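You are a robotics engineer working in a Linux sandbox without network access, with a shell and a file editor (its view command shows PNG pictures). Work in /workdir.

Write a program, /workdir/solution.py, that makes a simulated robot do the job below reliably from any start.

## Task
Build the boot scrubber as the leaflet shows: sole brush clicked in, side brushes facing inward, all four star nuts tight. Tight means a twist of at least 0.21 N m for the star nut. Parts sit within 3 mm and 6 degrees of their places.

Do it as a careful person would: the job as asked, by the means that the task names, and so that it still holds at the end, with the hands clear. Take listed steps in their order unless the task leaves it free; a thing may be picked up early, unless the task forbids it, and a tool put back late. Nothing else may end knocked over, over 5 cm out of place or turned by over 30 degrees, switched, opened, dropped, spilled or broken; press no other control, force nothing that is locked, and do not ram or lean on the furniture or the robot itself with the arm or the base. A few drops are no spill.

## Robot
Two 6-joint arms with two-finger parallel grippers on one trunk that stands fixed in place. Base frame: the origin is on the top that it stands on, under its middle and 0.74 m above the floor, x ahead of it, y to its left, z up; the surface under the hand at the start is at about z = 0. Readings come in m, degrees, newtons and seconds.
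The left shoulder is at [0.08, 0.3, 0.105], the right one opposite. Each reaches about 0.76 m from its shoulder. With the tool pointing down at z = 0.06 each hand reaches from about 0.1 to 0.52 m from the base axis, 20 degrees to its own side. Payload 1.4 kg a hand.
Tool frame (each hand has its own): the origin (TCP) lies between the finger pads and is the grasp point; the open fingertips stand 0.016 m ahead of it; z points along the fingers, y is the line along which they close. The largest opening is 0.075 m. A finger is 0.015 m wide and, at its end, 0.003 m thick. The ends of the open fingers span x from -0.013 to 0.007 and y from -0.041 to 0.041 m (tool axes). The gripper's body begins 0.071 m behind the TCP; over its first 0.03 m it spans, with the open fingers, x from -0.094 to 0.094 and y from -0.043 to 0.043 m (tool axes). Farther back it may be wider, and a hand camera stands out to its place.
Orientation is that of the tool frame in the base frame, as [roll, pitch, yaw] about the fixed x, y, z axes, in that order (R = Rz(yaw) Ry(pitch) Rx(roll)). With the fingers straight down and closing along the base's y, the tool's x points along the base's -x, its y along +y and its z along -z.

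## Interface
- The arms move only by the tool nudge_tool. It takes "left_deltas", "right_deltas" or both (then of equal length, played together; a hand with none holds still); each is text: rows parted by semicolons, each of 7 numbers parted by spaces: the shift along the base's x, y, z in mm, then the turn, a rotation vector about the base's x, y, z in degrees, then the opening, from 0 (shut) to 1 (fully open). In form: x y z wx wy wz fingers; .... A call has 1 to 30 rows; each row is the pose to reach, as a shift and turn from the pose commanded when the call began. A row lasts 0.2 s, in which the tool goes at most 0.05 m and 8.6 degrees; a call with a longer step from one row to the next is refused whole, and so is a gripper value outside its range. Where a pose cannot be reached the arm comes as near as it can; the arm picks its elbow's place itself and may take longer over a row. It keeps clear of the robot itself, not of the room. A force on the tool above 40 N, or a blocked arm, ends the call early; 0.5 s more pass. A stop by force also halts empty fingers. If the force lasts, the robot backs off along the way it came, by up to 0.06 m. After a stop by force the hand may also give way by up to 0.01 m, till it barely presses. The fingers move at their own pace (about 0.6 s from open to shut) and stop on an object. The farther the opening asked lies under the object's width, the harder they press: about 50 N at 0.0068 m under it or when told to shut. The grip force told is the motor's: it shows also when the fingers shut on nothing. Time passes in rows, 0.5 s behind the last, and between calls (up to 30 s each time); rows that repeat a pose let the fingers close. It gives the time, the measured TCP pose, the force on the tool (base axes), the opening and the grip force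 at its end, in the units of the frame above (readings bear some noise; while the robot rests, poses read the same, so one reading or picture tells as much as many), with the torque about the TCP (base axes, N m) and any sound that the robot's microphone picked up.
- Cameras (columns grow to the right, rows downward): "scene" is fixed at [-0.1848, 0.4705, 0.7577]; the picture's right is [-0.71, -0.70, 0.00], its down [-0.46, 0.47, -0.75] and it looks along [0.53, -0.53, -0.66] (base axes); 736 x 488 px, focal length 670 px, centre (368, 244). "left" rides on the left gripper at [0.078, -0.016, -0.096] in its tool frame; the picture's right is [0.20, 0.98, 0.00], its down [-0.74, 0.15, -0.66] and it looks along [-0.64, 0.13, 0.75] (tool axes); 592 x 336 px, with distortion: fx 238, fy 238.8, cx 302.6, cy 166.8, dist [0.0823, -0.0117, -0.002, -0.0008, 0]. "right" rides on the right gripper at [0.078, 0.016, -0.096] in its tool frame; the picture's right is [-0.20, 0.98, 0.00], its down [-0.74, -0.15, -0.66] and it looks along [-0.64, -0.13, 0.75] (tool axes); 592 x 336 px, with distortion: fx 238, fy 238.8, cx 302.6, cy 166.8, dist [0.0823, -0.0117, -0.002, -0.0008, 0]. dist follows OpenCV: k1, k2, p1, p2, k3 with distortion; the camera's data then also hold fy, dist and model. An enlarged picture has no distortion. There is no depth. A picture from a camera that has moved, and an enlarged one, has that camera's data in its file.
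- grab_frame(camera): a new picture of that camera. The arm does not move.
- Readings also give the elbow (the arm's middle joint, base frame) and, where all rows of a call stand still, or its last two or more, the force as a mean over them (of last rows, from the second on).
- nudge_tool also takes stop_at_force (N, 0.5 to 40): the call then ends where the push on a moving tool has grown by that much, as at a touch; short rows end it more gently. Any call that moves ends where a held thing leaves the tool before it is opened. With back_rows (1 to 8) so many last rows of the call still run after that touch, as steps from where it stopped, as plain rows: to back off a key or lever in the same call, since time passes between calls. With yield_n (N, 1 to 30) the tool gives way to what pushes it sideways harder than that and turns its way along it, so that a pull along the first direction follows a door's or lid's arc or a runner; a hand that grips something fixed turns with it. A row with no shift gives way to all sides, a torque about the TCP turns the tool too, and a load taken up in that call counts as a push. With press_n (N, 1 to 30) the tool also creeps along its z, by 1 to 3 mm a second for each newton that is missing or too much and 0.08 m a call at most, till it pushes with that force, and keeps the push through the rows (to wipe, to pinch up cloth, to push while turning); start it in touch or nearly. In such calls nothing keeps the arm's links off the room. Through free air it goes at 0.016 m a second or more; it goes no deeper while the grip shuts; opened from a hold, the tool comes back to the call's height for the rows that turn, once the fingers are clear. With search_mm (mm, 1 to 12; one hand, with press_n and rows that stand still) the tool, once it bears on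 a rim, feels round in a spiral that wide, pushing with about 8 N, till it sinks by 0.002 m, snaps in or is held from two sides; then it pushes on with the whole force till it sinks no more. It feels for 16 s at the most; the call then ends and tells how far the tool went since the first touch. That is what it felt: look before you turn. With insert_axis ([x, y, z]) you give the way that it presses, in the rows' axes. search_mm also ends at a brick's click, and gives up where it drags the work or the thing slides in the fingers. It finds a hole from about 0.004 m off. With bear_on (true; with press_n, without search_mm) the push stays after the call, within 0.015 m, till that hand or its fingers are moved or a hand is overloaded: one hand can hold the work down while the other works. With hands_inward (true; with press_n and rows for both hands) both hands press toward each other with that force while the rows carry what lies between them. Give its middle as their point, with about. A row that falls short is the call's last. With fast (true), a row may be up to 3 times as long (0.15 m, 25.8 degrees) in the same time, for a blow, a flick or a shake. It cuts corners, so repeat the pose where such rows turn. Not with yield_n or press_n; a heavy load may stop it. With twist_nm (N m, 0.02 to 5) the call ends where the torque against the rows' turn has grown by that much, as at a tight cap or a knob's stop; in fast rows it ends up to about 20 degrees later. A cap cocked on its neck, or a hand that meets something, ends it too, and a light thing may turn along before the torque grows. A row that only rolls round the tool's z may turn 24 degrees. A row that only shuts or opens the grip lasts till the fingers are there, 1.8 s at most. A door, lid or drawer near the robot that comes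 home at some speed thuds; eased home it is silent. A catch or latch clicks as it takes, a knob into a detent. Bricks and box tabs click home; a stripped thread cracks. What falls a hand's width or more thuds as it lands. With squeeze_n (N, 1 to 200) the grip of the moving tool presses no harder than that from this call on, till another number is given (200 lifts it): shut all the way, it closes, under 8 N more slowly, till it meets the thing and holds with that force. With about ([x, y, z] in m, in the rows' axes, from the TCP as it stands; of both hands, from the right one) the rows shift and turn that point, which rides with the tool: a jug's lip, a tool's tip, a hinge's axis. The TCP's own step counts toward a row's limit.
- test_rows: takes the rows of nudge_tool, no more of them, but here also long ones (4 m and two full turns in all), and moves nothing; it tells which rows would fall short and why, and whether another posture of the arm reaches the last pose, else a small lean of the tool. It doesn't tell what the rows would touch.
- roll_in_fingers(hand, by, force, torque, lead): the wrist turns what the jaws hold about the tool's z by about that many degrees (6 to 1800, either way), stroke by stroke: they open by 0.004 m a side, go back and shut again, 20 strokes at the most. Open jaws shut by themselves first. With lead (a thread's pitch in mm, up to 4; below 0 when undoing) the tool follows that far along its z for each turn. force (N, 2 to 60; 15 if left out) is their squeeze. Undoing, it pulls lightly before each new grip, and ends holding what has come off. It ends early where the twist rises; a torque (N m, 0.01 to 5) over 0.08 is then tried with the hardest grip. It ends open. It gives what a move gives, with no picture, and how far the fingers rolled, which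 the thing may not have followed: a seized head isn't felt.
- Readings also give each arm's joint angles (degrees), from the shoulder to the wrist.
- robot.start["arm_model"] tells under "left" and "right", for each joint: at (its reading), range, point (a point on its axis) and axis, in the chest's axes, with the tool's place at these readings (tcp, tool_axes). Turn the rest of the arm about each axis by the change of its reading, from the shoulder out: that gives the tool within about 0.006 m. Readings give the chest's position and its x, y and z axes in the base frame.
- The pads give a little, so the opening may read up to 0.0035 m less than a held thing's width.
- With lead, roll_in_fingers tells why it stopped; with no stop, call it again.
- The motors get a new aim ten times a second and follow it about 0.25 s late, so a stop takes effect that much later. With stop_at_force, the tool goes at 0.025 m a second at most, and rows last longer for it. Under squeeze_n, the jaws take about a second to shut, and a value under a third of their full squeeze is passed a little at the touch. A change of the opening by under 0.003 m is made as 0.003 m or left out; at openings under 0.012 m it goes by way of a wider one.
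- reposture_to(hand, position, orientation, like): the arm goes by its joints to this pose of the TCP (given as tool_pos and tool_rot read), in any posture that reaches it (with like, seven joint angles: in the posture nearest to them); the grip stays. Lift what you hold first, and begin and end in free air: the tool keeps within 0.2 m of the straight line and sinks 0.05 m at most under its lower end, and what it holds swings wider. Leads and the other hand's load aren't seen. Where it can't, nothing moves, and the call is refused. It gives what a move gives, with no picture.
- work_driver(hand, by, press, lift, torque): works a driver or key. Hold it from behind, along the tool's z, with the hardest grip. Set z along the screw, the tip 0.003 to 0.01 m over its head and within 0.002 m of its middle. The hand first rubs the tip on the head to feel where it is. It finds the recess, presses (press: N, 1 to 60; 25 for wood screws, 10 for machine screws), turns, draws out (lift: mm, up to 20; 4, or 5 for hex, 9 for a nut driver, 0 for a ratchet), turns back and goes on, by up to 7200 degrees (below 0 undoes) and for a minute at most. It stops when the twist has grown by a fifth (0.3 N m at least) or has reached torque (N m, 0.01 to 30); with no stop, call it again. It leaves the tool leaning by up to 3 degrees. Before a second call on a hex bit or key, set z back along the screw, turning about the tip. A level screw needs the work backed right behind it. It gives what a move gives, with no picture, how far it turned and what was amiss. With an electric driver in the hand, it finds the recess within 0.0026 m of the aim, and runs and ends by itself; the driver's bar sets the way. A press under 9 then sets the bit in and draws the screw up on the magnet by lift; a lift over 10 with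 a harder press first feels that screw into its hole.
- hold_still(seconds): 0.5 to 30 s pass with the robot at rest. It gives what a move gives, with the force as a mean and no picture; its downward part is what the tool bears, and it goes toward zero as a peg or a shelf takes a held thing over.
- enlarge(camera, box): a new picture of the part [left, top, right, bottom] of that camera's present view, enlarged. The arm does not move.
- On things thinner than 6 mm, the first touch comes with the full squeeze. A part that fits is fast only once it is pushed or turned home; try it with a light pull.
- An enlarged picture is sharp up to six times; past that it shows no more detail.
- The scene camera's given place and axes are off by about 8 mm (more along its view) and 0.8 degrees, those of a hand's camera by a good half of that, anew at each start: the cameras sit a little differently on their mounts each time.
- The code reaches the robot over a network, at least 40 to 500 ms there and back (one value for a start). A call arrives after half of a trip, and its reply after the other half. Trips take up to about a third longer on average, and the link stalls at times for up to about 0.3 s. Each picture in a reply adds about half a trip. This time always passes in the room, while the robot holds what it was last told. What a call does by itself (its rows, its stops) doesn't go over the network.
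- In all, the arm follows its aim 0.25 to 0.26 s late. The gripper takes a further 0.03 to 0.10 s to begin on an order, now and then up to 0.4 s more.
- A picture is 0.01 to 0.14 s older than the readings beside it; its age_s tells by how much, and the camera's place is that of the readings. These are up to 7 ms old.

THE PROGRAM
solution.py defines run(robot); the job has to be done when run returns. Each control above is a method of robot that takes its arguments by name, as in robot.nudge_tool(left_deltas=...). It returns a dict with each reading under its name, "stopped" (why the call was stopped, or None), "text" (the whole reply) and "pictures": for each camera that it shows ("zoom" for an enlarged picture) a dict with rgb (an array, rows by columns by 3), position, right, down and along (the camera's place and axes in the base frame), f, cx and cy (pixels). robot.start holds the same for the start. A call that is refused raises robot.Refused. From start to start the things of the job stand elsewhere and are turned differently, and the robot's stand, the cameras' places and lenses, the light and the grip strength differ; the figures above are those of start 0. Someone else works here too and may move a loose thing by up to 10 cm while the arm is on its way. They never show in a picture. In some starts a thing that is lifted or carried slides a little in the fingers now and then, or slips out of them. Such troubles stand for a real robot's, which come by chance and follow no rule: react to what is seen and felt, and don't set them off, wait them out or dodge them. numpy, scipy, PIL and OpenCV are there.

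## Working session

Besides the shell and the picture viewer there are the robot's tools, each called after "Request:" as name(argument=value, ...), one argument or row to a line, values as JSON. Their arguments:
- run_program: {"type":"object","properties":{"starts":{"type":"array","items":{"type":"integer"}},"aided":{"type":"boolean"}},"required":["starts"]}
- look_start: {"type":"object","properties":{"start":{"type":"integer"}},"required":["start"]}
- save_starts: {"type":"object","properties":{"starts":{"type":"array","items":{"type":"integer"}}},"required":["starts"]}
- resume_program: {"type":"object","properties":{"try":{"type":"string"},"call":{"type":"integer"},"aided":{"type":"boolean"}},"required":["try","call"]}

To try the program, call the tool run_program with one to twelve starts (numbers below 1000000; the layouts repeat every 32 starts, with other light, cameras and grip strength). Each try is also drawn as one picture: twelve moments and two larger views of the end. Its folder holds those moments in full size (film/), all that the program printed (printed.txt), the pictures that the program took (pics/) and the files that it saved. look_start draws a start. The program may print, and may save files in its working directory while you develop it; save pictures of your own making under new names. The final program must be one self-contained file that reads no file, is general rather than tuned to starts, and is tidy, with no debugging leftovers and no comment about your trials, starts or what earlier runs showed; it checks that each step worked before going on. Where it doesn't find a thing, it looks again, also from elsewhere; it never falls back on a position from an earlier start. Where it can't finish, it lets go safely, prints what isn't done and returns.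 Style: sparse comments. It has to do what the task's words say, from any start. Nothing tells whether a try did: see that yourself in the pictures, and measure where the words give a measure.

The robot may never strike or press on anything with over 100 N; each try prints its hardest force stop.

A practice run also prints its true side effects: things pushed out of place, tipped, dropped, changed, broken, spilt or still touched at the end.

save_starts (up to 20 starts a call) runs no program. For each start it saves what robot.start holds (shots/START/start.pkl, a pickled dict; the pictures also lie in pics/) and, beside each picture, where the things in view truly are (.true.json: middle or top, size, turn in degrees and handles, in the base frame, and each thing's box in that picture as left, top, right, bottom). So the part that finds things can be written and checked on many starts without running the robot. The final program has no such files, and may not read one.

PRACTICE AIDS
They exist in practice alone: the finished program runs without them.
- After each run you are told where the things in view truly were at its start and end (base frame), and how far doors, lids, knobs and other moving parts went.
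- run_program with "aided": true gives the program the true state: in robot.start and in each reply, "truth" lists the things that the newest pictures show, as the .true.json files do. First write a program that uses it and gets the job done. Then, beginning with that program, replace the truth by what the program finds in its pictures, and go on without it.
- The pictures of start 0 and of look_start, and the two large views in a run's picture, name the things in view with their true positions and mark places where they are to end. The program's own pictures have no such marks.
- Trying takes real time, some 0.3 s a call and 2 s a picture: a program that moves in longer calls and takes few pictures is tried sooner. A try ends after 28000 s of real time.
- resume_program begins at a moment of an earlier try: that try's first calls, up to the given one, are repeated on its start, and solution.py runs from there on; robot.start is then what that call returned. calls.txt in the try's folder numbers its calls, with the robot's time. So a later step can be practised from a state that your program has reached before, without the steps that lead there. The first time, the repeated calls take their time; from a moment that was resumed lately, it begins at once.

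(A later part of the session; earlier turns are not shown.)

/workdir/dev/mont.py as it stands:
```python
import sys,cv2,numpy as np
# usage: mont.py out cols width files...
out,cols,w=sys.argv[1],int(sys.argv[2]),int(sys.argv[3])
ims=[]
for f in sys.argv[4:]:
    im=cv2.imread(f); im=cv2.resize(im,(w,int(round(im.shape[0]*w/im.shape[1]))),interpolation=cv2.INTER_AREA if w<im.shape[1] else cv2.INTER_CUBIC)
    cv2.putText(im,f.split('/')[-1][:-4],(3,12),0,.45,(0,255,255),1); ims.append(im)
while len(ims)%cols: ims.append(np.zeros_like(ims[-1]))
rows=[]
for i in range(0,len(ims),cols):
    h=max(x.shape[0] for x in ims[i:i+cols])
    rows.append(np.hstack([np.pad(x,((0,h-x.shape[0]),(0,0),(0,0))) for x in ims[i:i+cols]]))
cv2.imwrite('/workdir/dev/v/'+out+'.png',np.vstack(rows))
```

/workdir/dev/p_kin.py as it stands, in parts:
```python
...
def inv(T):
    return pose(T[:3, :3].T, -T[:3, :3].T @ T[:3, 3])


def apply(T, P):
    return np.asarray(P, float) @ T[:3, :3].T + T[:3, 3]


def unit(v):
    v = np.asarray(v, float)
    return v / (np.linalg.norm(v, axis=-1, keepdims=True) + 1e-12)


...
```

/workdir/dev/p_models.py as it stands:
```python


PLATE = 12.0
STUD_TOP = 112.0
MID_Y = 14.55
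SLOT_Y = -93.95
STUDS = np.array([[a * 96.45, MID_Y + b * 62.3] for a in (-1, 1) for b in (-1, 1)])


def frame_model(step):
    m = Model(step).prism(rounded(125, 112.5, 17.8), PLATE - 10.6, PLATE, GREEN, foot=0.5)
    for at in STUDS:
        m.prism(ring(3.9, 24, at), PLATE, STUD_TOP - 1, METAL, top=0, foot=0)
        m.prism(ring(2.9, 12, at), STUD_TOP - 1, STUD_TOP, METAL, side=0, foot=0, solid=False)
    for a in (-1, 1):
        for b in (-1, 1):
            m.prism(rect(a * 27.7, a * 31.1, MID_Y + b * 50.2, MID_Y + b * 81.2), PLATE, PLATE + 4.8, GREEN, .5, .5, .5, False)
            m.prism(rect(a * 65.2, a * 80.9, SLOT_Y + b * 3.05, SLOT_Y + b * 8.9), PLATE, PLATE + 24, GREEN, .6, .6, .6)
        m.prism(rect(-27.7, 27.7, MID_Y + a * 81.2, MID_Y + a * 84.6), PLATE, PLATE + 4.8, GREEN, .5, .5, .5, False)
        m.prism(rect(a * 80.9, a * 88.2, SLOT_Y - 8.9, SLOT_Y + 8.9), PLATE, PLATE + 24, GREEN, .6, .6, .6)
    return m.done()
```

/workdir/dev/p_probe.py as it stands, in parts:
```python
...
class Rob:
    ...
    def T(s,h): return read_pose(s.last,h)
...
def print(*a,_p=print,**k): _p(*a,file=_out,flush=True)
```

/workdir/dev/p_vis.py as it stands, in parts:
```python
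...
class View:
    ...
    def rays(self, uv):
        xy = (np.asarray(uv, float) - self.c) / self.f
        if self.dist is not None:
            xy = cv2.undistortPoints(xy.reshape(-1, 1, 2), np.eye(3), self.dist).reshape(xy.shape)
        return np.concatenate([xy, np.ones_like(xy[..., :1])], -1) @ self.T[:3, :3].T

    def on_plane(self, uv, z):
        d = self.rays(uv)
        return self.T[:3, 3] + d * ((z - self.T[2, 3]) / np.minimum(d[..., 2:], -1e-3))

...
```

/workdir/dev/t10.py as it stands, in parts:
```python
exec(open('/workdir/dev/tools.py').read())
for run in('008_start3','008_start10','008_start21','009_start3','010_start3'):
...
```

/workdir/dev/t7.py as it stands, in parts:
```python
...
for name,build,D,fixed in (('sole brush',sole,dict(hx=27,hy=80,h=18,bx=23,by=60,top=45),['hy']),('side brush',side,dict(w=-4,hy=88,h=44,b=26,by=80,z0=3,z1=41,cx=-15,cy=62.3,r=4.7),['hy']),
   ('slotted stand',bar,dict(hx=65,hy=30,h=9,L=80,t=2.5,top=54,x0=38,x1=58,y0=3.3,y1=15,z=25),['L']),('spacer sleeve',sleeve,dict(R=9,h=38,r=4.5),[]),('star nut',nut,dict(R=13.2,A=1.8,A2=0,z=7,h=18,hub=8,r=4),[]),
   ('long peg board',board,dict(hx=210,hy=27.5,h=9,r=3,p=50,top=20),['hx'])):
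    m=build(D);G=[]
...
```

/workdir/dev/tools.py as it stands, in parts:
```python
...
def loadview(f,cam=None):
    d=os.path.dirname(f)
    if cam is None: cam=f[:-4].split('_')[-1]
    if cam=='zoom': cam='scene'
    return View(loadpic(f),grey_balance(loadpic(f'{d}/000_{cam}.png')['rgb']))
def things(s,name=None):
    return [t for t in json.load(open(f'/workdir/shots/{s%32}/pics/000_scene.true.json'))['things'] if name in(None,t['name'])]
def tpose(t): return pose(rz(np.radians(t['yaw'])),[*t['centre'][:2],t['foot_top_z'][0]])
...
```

```bash
cd /workdir; cat runs/012_start5/out.txt
```

```text
2 above right p [ 250.6 -421.1   44.1] err [ 0.6 -1.1  4.1] dq [ 0.01 -0.75 -0.33  0.38 -0.2  -0.07] F [0.3, 0.4, 0.6] M [-0.03, 0.06, -0.01] w 0.0 40.1
3 z0.030 right p [ 251.  -420.7   34.4] err [ 1.  -0.7  4.4] dq [ 0.14 -0.8  -0.36  0.46 -0.2  -0.04] F [0.0, 0.2, -0.8] M [0.01, 0.0, -0.01] w 0.0 40.2
4 z0.020 right p [ 250.2 -420.5   24.3] err [ 0.2 -0.5  4.3] dq [ 0.08 -0.9  -0.21  0.51 -0.2  -0.09] F [0.0, -0.1, 0.2] M [-0.02, 0.01, 0.03] w 0.0 40.0
5 z0.010 right p [ 250.5 -421.    16.8] err [ 0.5 -1.   6.8] dq [ 0.03 -1.19 -0.56  1.04 -0.2  -0.15] F [0.3, 0.5, 5.1] M [0.03, 0.01, 0.02] w 0.0 40.0
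6 z0.000 right p [ 250.5 -421.1   16.3] err [ 0.5 -1.1 16.3] dq [ 0.01 -2.27 -1.81  3.37 -0.2  -0.17] F [0.8, -0.4, 13.2] M [0.03, 0.09, -0.01] w 0.0 40.1
7 z-0.010 right p [ 250.5 -420.7   15.7] err [ 0.5 -0.7 25.7] dq [ 0.1  -3.49 -2.9   5.69 -0.2  -0.18] F [0.4, -0.3, 22.3] M [0.09, 0.11, 0.0] w 0.0 40.1
8 z-0.020 right p [ 248.4 -420.1   13.7] err [-1.6 -0.1 33.7] dq [-0.05 -4.58 -3.72  8.1  -0.2  -0.22] F [0.7, -0.1, 29.1] M [0.13, 0.12, 0.01] w 0.0 40.2
9 z-0.030 right p [ 248.1 -419.7   11.8] err [-1.9  0.3 41.8] dq [ 0.01 -5.53 -4.75 10.48 -0.2  -0.27] F [0.2, -1.3, 36.8] M [0.12, 0.16, 0.0] w 0.0 39.7
   stopped stopped in row 3 (right hand): the force on the tool passed its limit at 42 N (the readings are from after the stop); the commanded pose is now the measured one
10 z-0.045 right p [ 242.6 -419.3   17.8] err [0. 0. 0.] dq [0. 0. 0. 0. 0. 0.] F [0.7, -0.6, 0.6] M [-0.01, 0.08, -0.01] w 0.0 0.0
   stopped stopped in row 4 (right hand): the force on the tool passed its limit at 44 N (the readings are from after the stop); the commanded pose is now the measured one
12 j0 right p [ 245.8 -419.3   16.8] err [ 3.8 -7.9 -1.7] dq [-0.62 -0.03  0.08 -1.87 -0.79 -0.31] F [-1.1, -1.9, 2.5] M [0.01, 0.02, -0.02] w 0.0 0.1
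13 j0 right p [ 244.  -422.8   17.1] err [10.2  1.1 -1.4] dq [ 0.6  -0.04 -0.04 -1.81  1.51 -0.1 ] F [0.1, 2.2, 4.5] M [-0.05, -0.04, 0.03] w 0.0 0.1
14 j3 right p [ 243.6 -420.5   17.1] err [12.6 -7.2 -3.4] dq [-0.26  0.    0.   -3.51  0.61 -0.16] F [0.0, -0.4, 1.9] M [-0.02, -0.04, -0.04] w 0.0 0.1
15 j3 right p [ 245.3 -421.1   16.8] err [0.2 1.1 0.1] dq [-0.12  0.02 -0.02  0.11  0.51 -0.02] F [-1.5, -1.1, 6.1] M [0.04, 0.0, 0.01] w 0.0 0.1
16 j4 right p [ 245.3 -420.4   16.8] err [ 4.2 -7.6 -1.6] dq [-0.24  0.04 -0.02 -1.81 -1.09 -0.14] F [-1.3, 0.1, 3.8] M [-0.02, 0.0, -0.02] w 0.0 0.1
17 j4 right p [ 244.2 -421.8   17. ] err [ 9.3  0.8 -1.8] dq [-0.18 -0.12  0.08 -1.86  2.22 -0.08] F [0.8, 0.1, 4.5] M [-0.03, -0.01, 0.05] w 0.0004 0.4
18 j5 right p [ 245.  -420.6   16.9] err [ 6.2 -4.2 -1.6] dq [-0.03 -0.08  0.06 -1.86  0.13 -0.64] F [0.9, -1.4, 4.1] M [0.02, -0.05, 0.02] w 0.0 0.1
19 j5 right p [ 244.7 -421.3   16.9] err [ 7.5 -2.3 -1.6] dq [-0.03 -0.   -0.   -1.81  0.6   0.58] F [-0.3, -0.2, 3.5] M [0.03, -0.02, -0.03] w 0.0 0.1
20 up right p [ 253.5 -423.7   21.8] err [ 3.5 -3.7 -8.2] dq [-0.3   1.04  0.76 -2.6   0.11 -0.48] F [1.2, -1.2, 1.3] M [-0.01, 0.02, 0.0] w 0.0 0.1
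21 press right p [ 257.9 -425.5   16.7] err [  7.9  -5.5 -13.3] dq [-0.07  1.29  1.55 -4.95  0.01 -0.24] F [0.5, -0.7, 10.9] M [0.05, 0.07, 0.03] w 0.0 0.1
0, 89.3, 0.7]
left_elbow: [0.192, 0.2992, 0.3441]
right_tool_pos: [0.2579, -0.4255, 0.0167]
right_tool_rot: [180.0, 2.1, 147.9]
right_ft_force: [0.5, -0.7, 10.9]
right_mean force: [0.38, -0.65, 9.4]
right_ft_torque: [0.05, 0.07, 0.03]
right_gripper_width: 0.0
right_finger_force: 0.1
right_joint angles: [-32.4, 4.8, 0.0, 124.7, 48.3, 90.0, -0.3]
right_elbow: [0.096, -0.3229, 0.368]
right joints allow a turn about the tool's z of: [120.0, -120.0]
chest position: [-0.0, -0.0, 0.1049]
chest axes: [[1.0, 0.0, 0.0001], [0.0, 1.0, -0.0002], [-0.0001, 0.0002, 1.0]]
stops so far: 2, the hardest at 44 N
22 same right p [ 257.9 -425.5   16.7] err [  7.9  -5.5 -13.3] dq [-0.07  1.29  1.55 -4.95  0.01 -0.24] F [0.9, -1.2, 11.3] M [0.06, 0.08, 0.03] w 0.0 0.1
23 +40 right p [ 254.7 -422.9   38.9] err [  4.7  -2.9 -31.1] dq [ 0.04  2.38  4.77 -8.05  0.   -0.14] F [0.0, 0.5, -1.1] M [0.01, -0.02, 0.01] w 0.0 0.0
   stopped stopped in row 2 (right hand): the force on the tool changed by as much as was asked; the commanded pose now lies on the row's line, as far along as the tool got
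24 touch right p [ 252.5 -422.2   17.4] err [0. 0. 0.] dq [0. 0. 0. 0. 0. 0.] F [0.5, 1.1, 0.6] M [-0.01, 0.0, -0.01] w 0.0 0.1
stopped in row 2 (right hand): the force on the tool changed by as much as was asked; the commanded pose now lies on the row's line, as far along as the tool got
25 up right p [ 250.2 -419.6   94.7] err [ 0.2  0.4 -5.3] dq [ 0.03  0.79  0.55 -0.64  0.1   0.05] F [0.7, 0.1, -0.9] M [-0.04, -0.01, -0.03] w 0.0 0.0
27 above right p [ 250.8 -451.4   49.4] err [ 0.8 -1.4  9.4] dq [-0.34 -1.13 -1.28  1.61  0.39 -0.38] F [0.5, -0.5, 1.3] M [0.02, 0.03, 0.0] w 0.0 0.1
28 z0.030 right p [ 251.2 -451.1   38.8] err [ 1.2 -1.1  8.8] dq [-0.2  -1.08 -1.22  1.59  0.33 -0.26] F [-1.2, 0.6, 0.9] M [-0.05, 0.07, 0.0] w 0.0 0.0
29 z0.020 right p [ 251.4 -451.1   28.6] err [ 1.4 -1.1  8.6] dq [-0.25 -1.13 -1.15  1.59  0.45 -0.31] F [0.1, -0.2, 0.2] M [0.01, 0.05, 0.03] w 0.0 0.1
30 z0.010 right p [ 251.5 -451.1   19.7] err [ 1.5 -1.1  9.7] dq [-0.23 -1.37 -1.29  1.96  0.44 -0.29] F [-2.9, 0.0, 6.0] M [0.08, 0.0, 0.01] w 0.0 0.0
31 z0.000 right p [ 251.3 -451.4   19.2] err [ 1.3 -1.4 19.2] dq [-0.33 -2.69 -2.79  4.78  0.48 -0.38] F [-5.3, 3.3, 18.9] M [0.12, 0.1, 0.01] w 0.0 0.1
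32 z-0.010 right p [ 250.4 -450.9   16.9] err [ 0.4 -0.9 26.9] dq [-0.37 -3.97 -4.    7.57  0.5  -0.42] F [-7.2, 5.5, 27.8] M [0.13, 0.13, 0.06] w 0.0 0.1
   stopped stopped in row 4 (right hand): the force on the tool passed its limit at 42 N (the readings are from after the stop); the commanded pose is now the measured one
33 z-0.020 right p [ 247.7 -449.1   20. ] err [0. 0. 0.] dq [0. 0. 0. 0. 0. 0.] F [-0.9, 2.1, 6.3] M [0.03, 0.11, -0.06] w 0.0 0.0
   stopped stopped in row 3 (right hand): the force on the tool passed its limit at 55 N (the readings are from after the stop); the commanded pose is now the measured one
35 j0 right p [ 243.3 -442.7   19.8] err [-3.6 -4.7 -0.1] dq [-0.46 -0.02  0.05 -0.04 -1.38 -0.05] F [-2.2, -0.7, 6.0] M [0.09, 0.09, 0.04] w 0.0 0.0
36 j0 right p [ 240.8 -446.4   20. ] err [4.  4.4 0.1] dq [ 0.62 -0.04  0.04 -0.1   1.11  0.2 ] F [0.3, 2.9, 5.8] M [0.06, 0.06, 0.02] w 0.0 0.0
37 j3 right p [ 241.8 -444.3   19.6] err [ 6.3 -5.   1.5] dq [-0.48 -0.04  0.1  -2.07  0.65  0.11] F [-2.0, -1.0, 6.1] M [0.04, 0.03, 0.0] w 0.0 0.0
38 j3 right p [ 242.3 -444.7   19.8] err [-6.2  5.  -2.2] dq [-0.36 -0.09  0.13  1.76  0.52 -0.05] F [-3.3, 2.7, 8.2] M [0.06, 0.11, -0.04] w 0.0 0.0
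39 j4 right p [ 242.6 -443.7   19.8] err [-3.  -3.8 -0.2] dq [-0.24 -0.09  0.11 -0.12 -1.37  0.15] F [-4.0, 1.2, 7.0] M [0.01, 0.05, -0.04] w 0.0 0.1
40 j4 right p [ 241.8 -445.    20. ] err [3.5 4.  0. ] dq [-0.19 -0.07  0.05 -0.08  2.06  0.1 ] F [-0.9, 2.1, 7.3] M [0.12, 0.0, -0.04] w 0.0 0.1
41 j5 right p [ 242.5 -444.3   19.8] err [-0.5 -1.  -0.1] dq [-0.06 -0.03  0.07 -0.15 -0.15 -0.5 ] F [-2.3, 0.4, 6.2] M [0.04, 0.02, 0.04] w 0.0 0.5
42 j5 right p [ 242.  -445.1   19.8] err [ 0.9  0.6 -0.1] dq [-0.06  0.01  0.04 -0.15  0.28  0.66] F [-2.3, 2.5, 6.1] M [0.05, 0.02, -0.03] w 0.0 0.6
43 up right p [ 248.1 -448.    22.6] err [-1.9  2.  -7.4] dq [-0.22  0.46  1.4  -1.46  0.53 -0.28] F [-1.3, 0.0, 0.3] M [0.04, -0.04, 0.03] w 0.0 0.1
44 press right p [ 257.5 -455.1   19.6] err [  7.5  -5.1 -10.4] dq [-0.08  1.61  2.02 -5.63  0.38 -0.15] F [-3.3, 2.0, 11.9] M [0.07, 0.05, -0.01] w 0.0 0.1
9.3, 0.7]
left_elbow: [0.192, 0.299, 0.3442]
right_tool_pos: [0.2575, -0.4551, 0.0196]
right_tool_rot: [179.7, 27.0, 141.8]
right_ft_force: [-3.3, 2.0, 11.9]
right_mean force: [-3.04, 1.4, 10.09]
right_ft_torque: [0.07, 0.05, -0.01]
right_gripper_width: 0.0
right_finger_force: 0.1
right_joint angles: [-38.4, -14.8, 0.0, 143.5, 24.3, 89.5, -0.2]
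right_elbow: [0.0229, -0.2708, 0.36]
right joints allow a turn about the tool's z of: [120.0, -130.0]
chest position: [-0.0, -0.0, 0.1049]
chest axes: [[1.0, 0.0, 0.0001], [0.0, 1.0, -0.0002], [-0.0001, 0.0002, 1.0]]
stops so far: 4, the hardest at 55 N
45 same right p [ 257.5 -455.1   19.6] err [  7.5  -5.1 -10.4] dq [-0.08  1.61  2.02 -5.63  0.38 -0.15] F [-2.9, 1.7, 11.1] M [0.04, 0.07, 0.04] w 0.0 0.0
46 +40 right p [ 254.9 -452.7   44.8] err [  4.9  -2.7 -25.2] dq [-0.06  2.13  4.74 -7.77  0.42 -0.05] F [0.1, -0.1, -1.1] M [0.01, -0.02, -0.01] w 0.0 0.1
   stopped stopped in row 3 (right hand): the force on the tool changed by as much as was asked; the commanded pose now lies on the row's line, as far along as the tool got
47 touch right p [ 251.5 -450.6   20.1] err [0. 0. 0.] dq [0. 0. 0. 0. 0. 0.] F [-1.2, 0.0, 1.0] M [0.0, -0.01, 0.01] w 0.0 0.1
stopped in row 3 (right hand): the force on the tool changed by as much as was asked; the commanded pose now lies on the row's line, as far along as the tool got
48 up right p [ 250.6 -450.7   95.7] err [ 0.6 -0.7 -4.3] dq [ 0.14  0.48  0.62 -0.9  -0.35  0.32] F [1.0, 0.3, -0.8] M [0.01, -0.04, -0.02] w 0.0 0.0
50 above right p [ 382.1 -450.8   49.6] err [ 2.1 -0.8  9.6] dq [-0.35 -0.85 -1.31  1.49  0.72 -0.07] F [0.1, -0.5, 1.2] M [0.01, 0.02, -0.04] w 0.0 0.2
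51 z0.030 right p [ 381.6 -450.7   38.8] err [ 1.6 -0.7  8.8] dq [-0.41 -0.85 -1.21  1.55  0.83 -0.12] F [0.0, -0.4, 0.8] M [0.01, 0.03, 0.02] w 0.0 0.1
52 z0.020 right p [ 381.3 -450.5   29.5] err [ 1.3 -0.5  9.5] dq [-0.35 -1.03 -1.19  1.76  0.72 -0.09] F [-0.2, -0.9, 0.9] M [0.01, 0.04, 0.0] w 0.0 0.0
53 z0.010 right p [ 382.3 -450.9   19.5] err [ 2.3 -0.9  9.5] dq [-0.37 -0.91 -1.35  1.8   0.77 -0.2 ] F [-0.4, 0.5, 0.8] M [0.05, 0.03, -0.02] w 0.0 0.1
54 z0.000 right p [ 381.7 -451.4   16.3] err [ 1.7 -1.4 16.3] dq [-0.36 -1.79 -2.03  3.36  0.52 -0.17] F [-1.9, 1.3, 8.1] M [0.02, 0.09, 0.01] w 0.0 0.5
55 z-0.010 right p [ 381.3 -451.8   15.6] err [ 1.3 -1.8 25.6] dq [ 0.04 -3.07 -2.68  5.11 -0.54 -0.15] F [-3.0, 4.1, 14.3] M [0.03, 0.12, -0.02] w 0.0 0.5
56 z-0.020 right p [ 381.4 -451.6   14.6] err [ 1.4 -1.6 34.6] dq [ 0.54 -4.51 -3.    6.44 -1.54 -0.02] F [-6.4, 6.7, 21.4] M [0.11, 0.19, -0.01] w 0.0004 1.4
57 z-0.030 right p [ 380.6 -451.3   11.5] err [ 0.6 -1.3 41.5] dq [ 0.62 -5.78 -3.28  7.96 -1.7   0.02] F [-8.1, 9.2, 26.9] M [0.07, 0.22, -0.02] w 0.0004 1.5
   stopped stopped in row 5 (right hand): the force on the tool passed its limit at 44 N (the readings are from after the stop); the commanded pose is now the measured one
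58 z-0.045 right p [ 375.5 -450.3   15.8] err [0. 0. 0.] dq [0. 0. 0. 0. 0. 0.] F [-1.6, 1.7, 3.6] M [0.02, 0.02, -0.03] w 0.0 0.3
   stopped stopped in row 4 (right hand): the force on the tool passed its limit at 43 N (the readings are from after the stop); the commanded pose is now the measured one
60 j0 right p [ 377.2 -444.6   16.8] err [ 5.1 -5.8  1.1] dq [-0.94  0.02  0.05 -1.87  0.42 -0.02] F [0.0, -0.3, 1.2] M [-0.02, 0.04, -0.01] w 0.0 0.1
61 j0 right p [ 375.3 -448.7   16.3] err [13.6 11.6  0.6] dq [ 1.62 -0.14  0.06 -1.92  1.9   0.21] F [-1.9, 5.9, 8.5] M [-0.02, 0.03, -0.03] w 0.0004 1.2
62 j3 right p [ 375.4 -447.4   16. ] err [16. -0.  2.] dq [-0.23 -0.12  0.04 -3.77  2.04  0.09] F [-0.2, 0.0, 3.5] M [0.03, 0.01, 0.02] w 0.0 0.1
63 j3 right p [ 376.1 -447.7   16.3] err [ 1.3  4.1 -1.4] dq [-0.28 -0.11 -0.02  0.15  2.13 -0.03] F [-3.9, 3.4, 6.1] M [0.04, -0.02, 0.03] w 0.0004 0.8
64 j4 right p [ 376.  -446.6   15.9] err [ 6.8 -2.3  2.1] dq [-0.17 -0.15  0.09 -1.88  0.25  0.01] F [-0.4, 1.1, 5.6] M [0.03, 0.03, -0.01] w 0.0 0.0
65 j4 right p [ 373.9 -452.9   16.6] err [ 9.   1.9 -1.2] dq [-0.13  0.17  0.08 -2.1   1.84 -0.11] F [-0.5, -0.1, 0.1] M [0.03, 0.03, 0.03] w 0.0 0.0
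66 j5 right p [ 374.7 -451.7   15.9] err [ 8.6 -3.2  0.7] dq [-0.11  0.25  0.07 -2.39  0.1  -0.81] F [-0.4, 0.2, 1.5] M [0.0, 0.04, -0.01] w 0.0 0.1
67 j5 right p [ 375.5 -452.4   15.7] err [ 7.4 -1.8 -0.5] dq [-0.19  0.3   0.12 -2.26  0.49  0.34] F [-1.1, 2.3, 4.2] M [-0.02, 0.02, -0.09] w 0.0 0.5
68 up right p [ 386.2 -451.1   23.2] err [ 6.2 -1.1 -6.8] dq [-0.15  0.86  1.   -3.21  0.66 -0.51] F [0.6, 0.2, 0.3] M [-0.05, 0.01, -0.05] w 0.0 0.0
69 press right p [ 389.2 -452.3   15.8] err [  9.2  -2.3 -14.2] dq [-0.14  1.73  2.12 -6.05  0.55 -0.43] F [-2.7, 2.1, 11.8] M [0.0, 0.1, -0.02] w 0.0 0.2
, 89.3, 0.7]
left_elbow: [0.192, 0.299, 0.344]
right_tool_pos: [0.3892, -0.4523, 0.0158]
right_tool_rot: [-159.3, 8.0, -133.3]
right_ft_force: [-2.7, 2.1, 11.8]
right_mean force: [-2.18, 2.28, 9.24]
right_ft_torque: [0.0, 0.1, -0.02]
right_gripper_width: 0.0
right_finger_force: 0.2
right_joint angles: [-17.7, 10.2, 0.0, 122.0, 25.7, 92.0, -63.3]
right_elbow: [0.124, -0.3199, 0.365]
right joints allow a turn about the tool's z of: [190.0, -50.0]
chest position: [-0.0, -0.0, 0.1049]
chest axes: [[1.0, 0.0, 0.0001], [0.0, 1.0, -0.0002], [-0.0001, 0.0002, 1.0]]
stops so far: 6, the hardest at 55 N
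70 same right p [ 389.2 -452.3   15.8] err [  9.2  -2.3 -14.2] dq [-0.14  1.73  2.12 -6.05  0.55 -0.43] F [-2.7, 2.5, 11.1] M [0.04, 0.12, -0.02] w 0.0 0.3
71 +40 right p [ 385.7 -450.9   33.3] err [  5.7  -0.9 -36.7] dq [-0.09  3.26  5.29 -9.32  0.54 -0.36] F [-0.4, 0.7, -0.9] M [0.0, 0.0, -0.02] w 0.0 0.1
   stopped stopped in row 3 (right hand): the force on the tool changed by as much as was asked; the commanded pose now lies on the row's line, as far along as the tool got
72 touch right p [ 384.6 -450.2   17. ] err [0. 0. 0.] dq [0. 0. 0. 0. 0. 0.] F [0.5, 0.5, 0.6] M [0.0, 0.0, 0.0] w 0.0 0.1
stopped in row 3 (right hand): the force on the tool changed by as much as was asked; the commanded pose now lies on the row's line, as far along as the tool got
73 up right p [ 378.8 -449.5   91.4] err [-1.2  0.5 -8.6] dq [-0.1   0.82  0.81 -0.66  0.26 -0.03] F [0.5, 0.0, -0.2] M [0.01, -0.04, 0.0] w 0.0 0.1
```

```bash
cd /workdir; python3 dev/mont.py b 3 640 shots/{4,22,5,12,9,26}/pics/000_scene.png
```

```text
(no output)
```

View /workdir/dev/v/b.png

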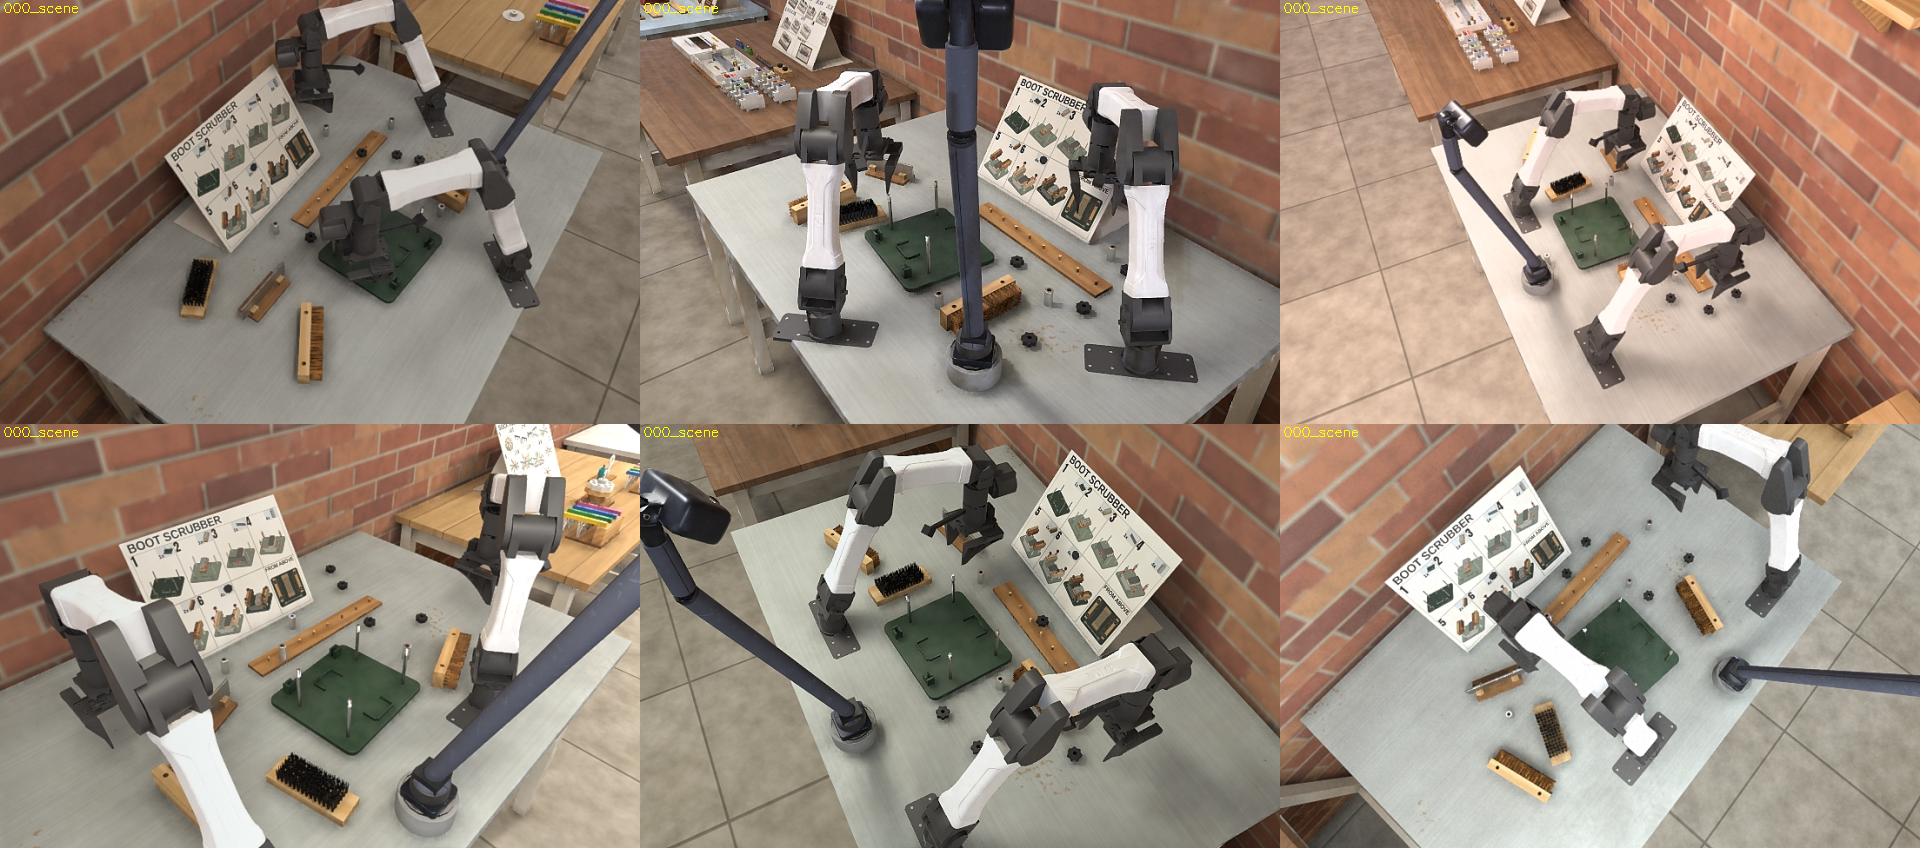

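```bash
cd /workdir; cat > dev/t11.py <<'E'
exec(open('/workdir/dev/tools.py').read())
k=736/640
def ray(s,u,v):
    V=loadview(f'shots/{s}/pics/000_scene.png');return V.T[:3,3],unit(V.rays(np.array([u%640,v%424])*k))
def tri(*a):
    M=[np.eye(3)-np.outer(d,d) for o,d in a];return np.linalg.lstsq(np.vstack(M),np.concatenate([m@o for m,(o,d) in zip(M,a)]),rcond=None)[0]
print('foot top',tri(ray(22,975,362),ray(5,1537,277),ray(12,428,805),ray(9,853,727),ray(26,1728,672)))
print('joint',tri(ray(22,962,136),ray(5,1456,168),ray(9,686,594)))
for s,pts in((22,[(1110,215),(1275,345)]),(4,[(45,333),(360,62)]),(5,[(1635,125),(1853,333)]),(12,[(5,610),(357,533)])):
    V=loadview(f'shots/{s}/pics/000_scene.png');t=things(s,'leaflet');print(s,[V.on_plane(np.array([u%640,v%424])*k,0) for u,v in pts],[(x['centre'],x['yaw']) for x in t+things(s,'long peg board')])
for s in range(32):
    l=things(s,'leaflet');b=things(s,'long peg board')
    if l and b:
        L=inv(tpose(l[0]));print(s,l[0]['yaw']-b[0]['yaw'],(apply(L,b[0]['centre'])[:2]*1000).round(),'nearest',sorted([tuple((apply(L,t['centre'])[:2]*1000).round()) for t in things(s) if t['name'] in('star nut','spacer sleeve')],key=lambda p:-p[1])[0].__repr__().replace('np.float64',''),end=' | ')
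E
python3 dev/t11.py
```

```text
foot top [0.002 0.002 0.016]
joint [-0.16   0.002  0.543]
22 [array([ 0.572, -0.273,  0.   ]), array([ 0.157, -0.553, -0.   ])] [([0.633, -0.137, 0.133], -134.0), ([0.396, -0.099, 0.01], -135.0)]
4 [array([1.154, 0.225, 0.   ]), array([ 0.189, -0.653,  0.   ])] [([0.655, -0.107, 0.133], -134.0), ([0.396, -0.099, 0.01], -135.0)]
5 [array([0.589, 0.49 , 0.   ]), array([ 0.72 , -0.574,  0.   ])] [([0.626, 0.115, 0.133], -91.0), ([0.449, -0.037, 0.01], -90.0)]
12 [array([1.109, 0.332, 0.   ]), array([ 0.766, -0.675,  0.   ])] [([0.476, -0.224, 0.01], -90.0)]
0 -1.0 [ 126. -182.] nearest ((312.0), (-45.0)) | 1 0.0 [ 140. -184.] nearest ((264.0), (-70.0)) | 2 0.0 [ 238. -201.] nearest ((175.0), (-143.0)) | 3 1.0 [ 239. -201.] nearest ((251.0), (-104.0)) | 4 1.0 [ 174. -192.] nearest ((297.0), (-60.0)) | 5 -1.0 [ 155. -174.] nearest ((419.0), (-100.0)) | 6 -3.0 [ 165. -182.] nearest ((276.0), (-81.0)) | 7 0.0 [ 140. -184.] nearest ((252.0), (-15.0)) | 8 0.0 [ 128. -193.] nearest ((275.0), (-8.0)) | 9 -2.0 [ 120. -185.] nearest ((-284.0), (-139.0)) | 10 1.0 [ 188. -189.] nearest ((413.0), (-130.0)) | 11 -1.0 [ 238. -184.] nearest ((353.0), (-158.0)) | 13 3.0 [ 138. -170.] nearest ((285.0), (-27.0)) | 14 -1.0 [ 130. -189.] nearest ((-337.0), (-134.0)) | 15 0.0 [ 140. -184.] nearest ((-194.0), (-128.0)) | 16 9.0 [  15. -175.] nearest ((-363.0), (-235.0)) | 17 0.0 [ 121. -179.] nearest ((271.0), (-21.0)) | 18 -3.0 [ 190. -196.] nearest ((411.0), (-86.0)) | 19 3.0 [ 154. -201.] nearest ((262.0), (-143.0)) | 20 1.0 [ 154. -183.] nearest ((376.0), (-83.0)) | 21 2.0 [ 162. -200.] nearest ((322.0), (-103.0)) | 22 1.0 [ 137. -197.] nearest ((279.0), (-99.0)) | 23 3.0 [ 117. -197.] nearest ((-116.0), (-133.0)) | 24 0.0 [ 179. -178.] nearest ((297.0), (-64.0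)) | 25 -1.0 [ 124. -213.] nearest ((-85.0), (-135.0)) | 26 -3.0 [ 145. -189.] nearest ((263.0), (-108.0)) | 27 -1.0 [ 255. -192.] nearest ((2.0), (-165.0)) | 28 -3.0 [ 154. -183.] nearest ((-169.0), (-138.0)) | 29 0.0 [ 128. -169.] nearest ((161.0), (-144.0)) | 30 2.0 [ 191. -196.] nearest ((327.0), (-111.0)) | 31 2.0 [ 157. -204.] nearest ((360.0), (-73.0)) | 
```

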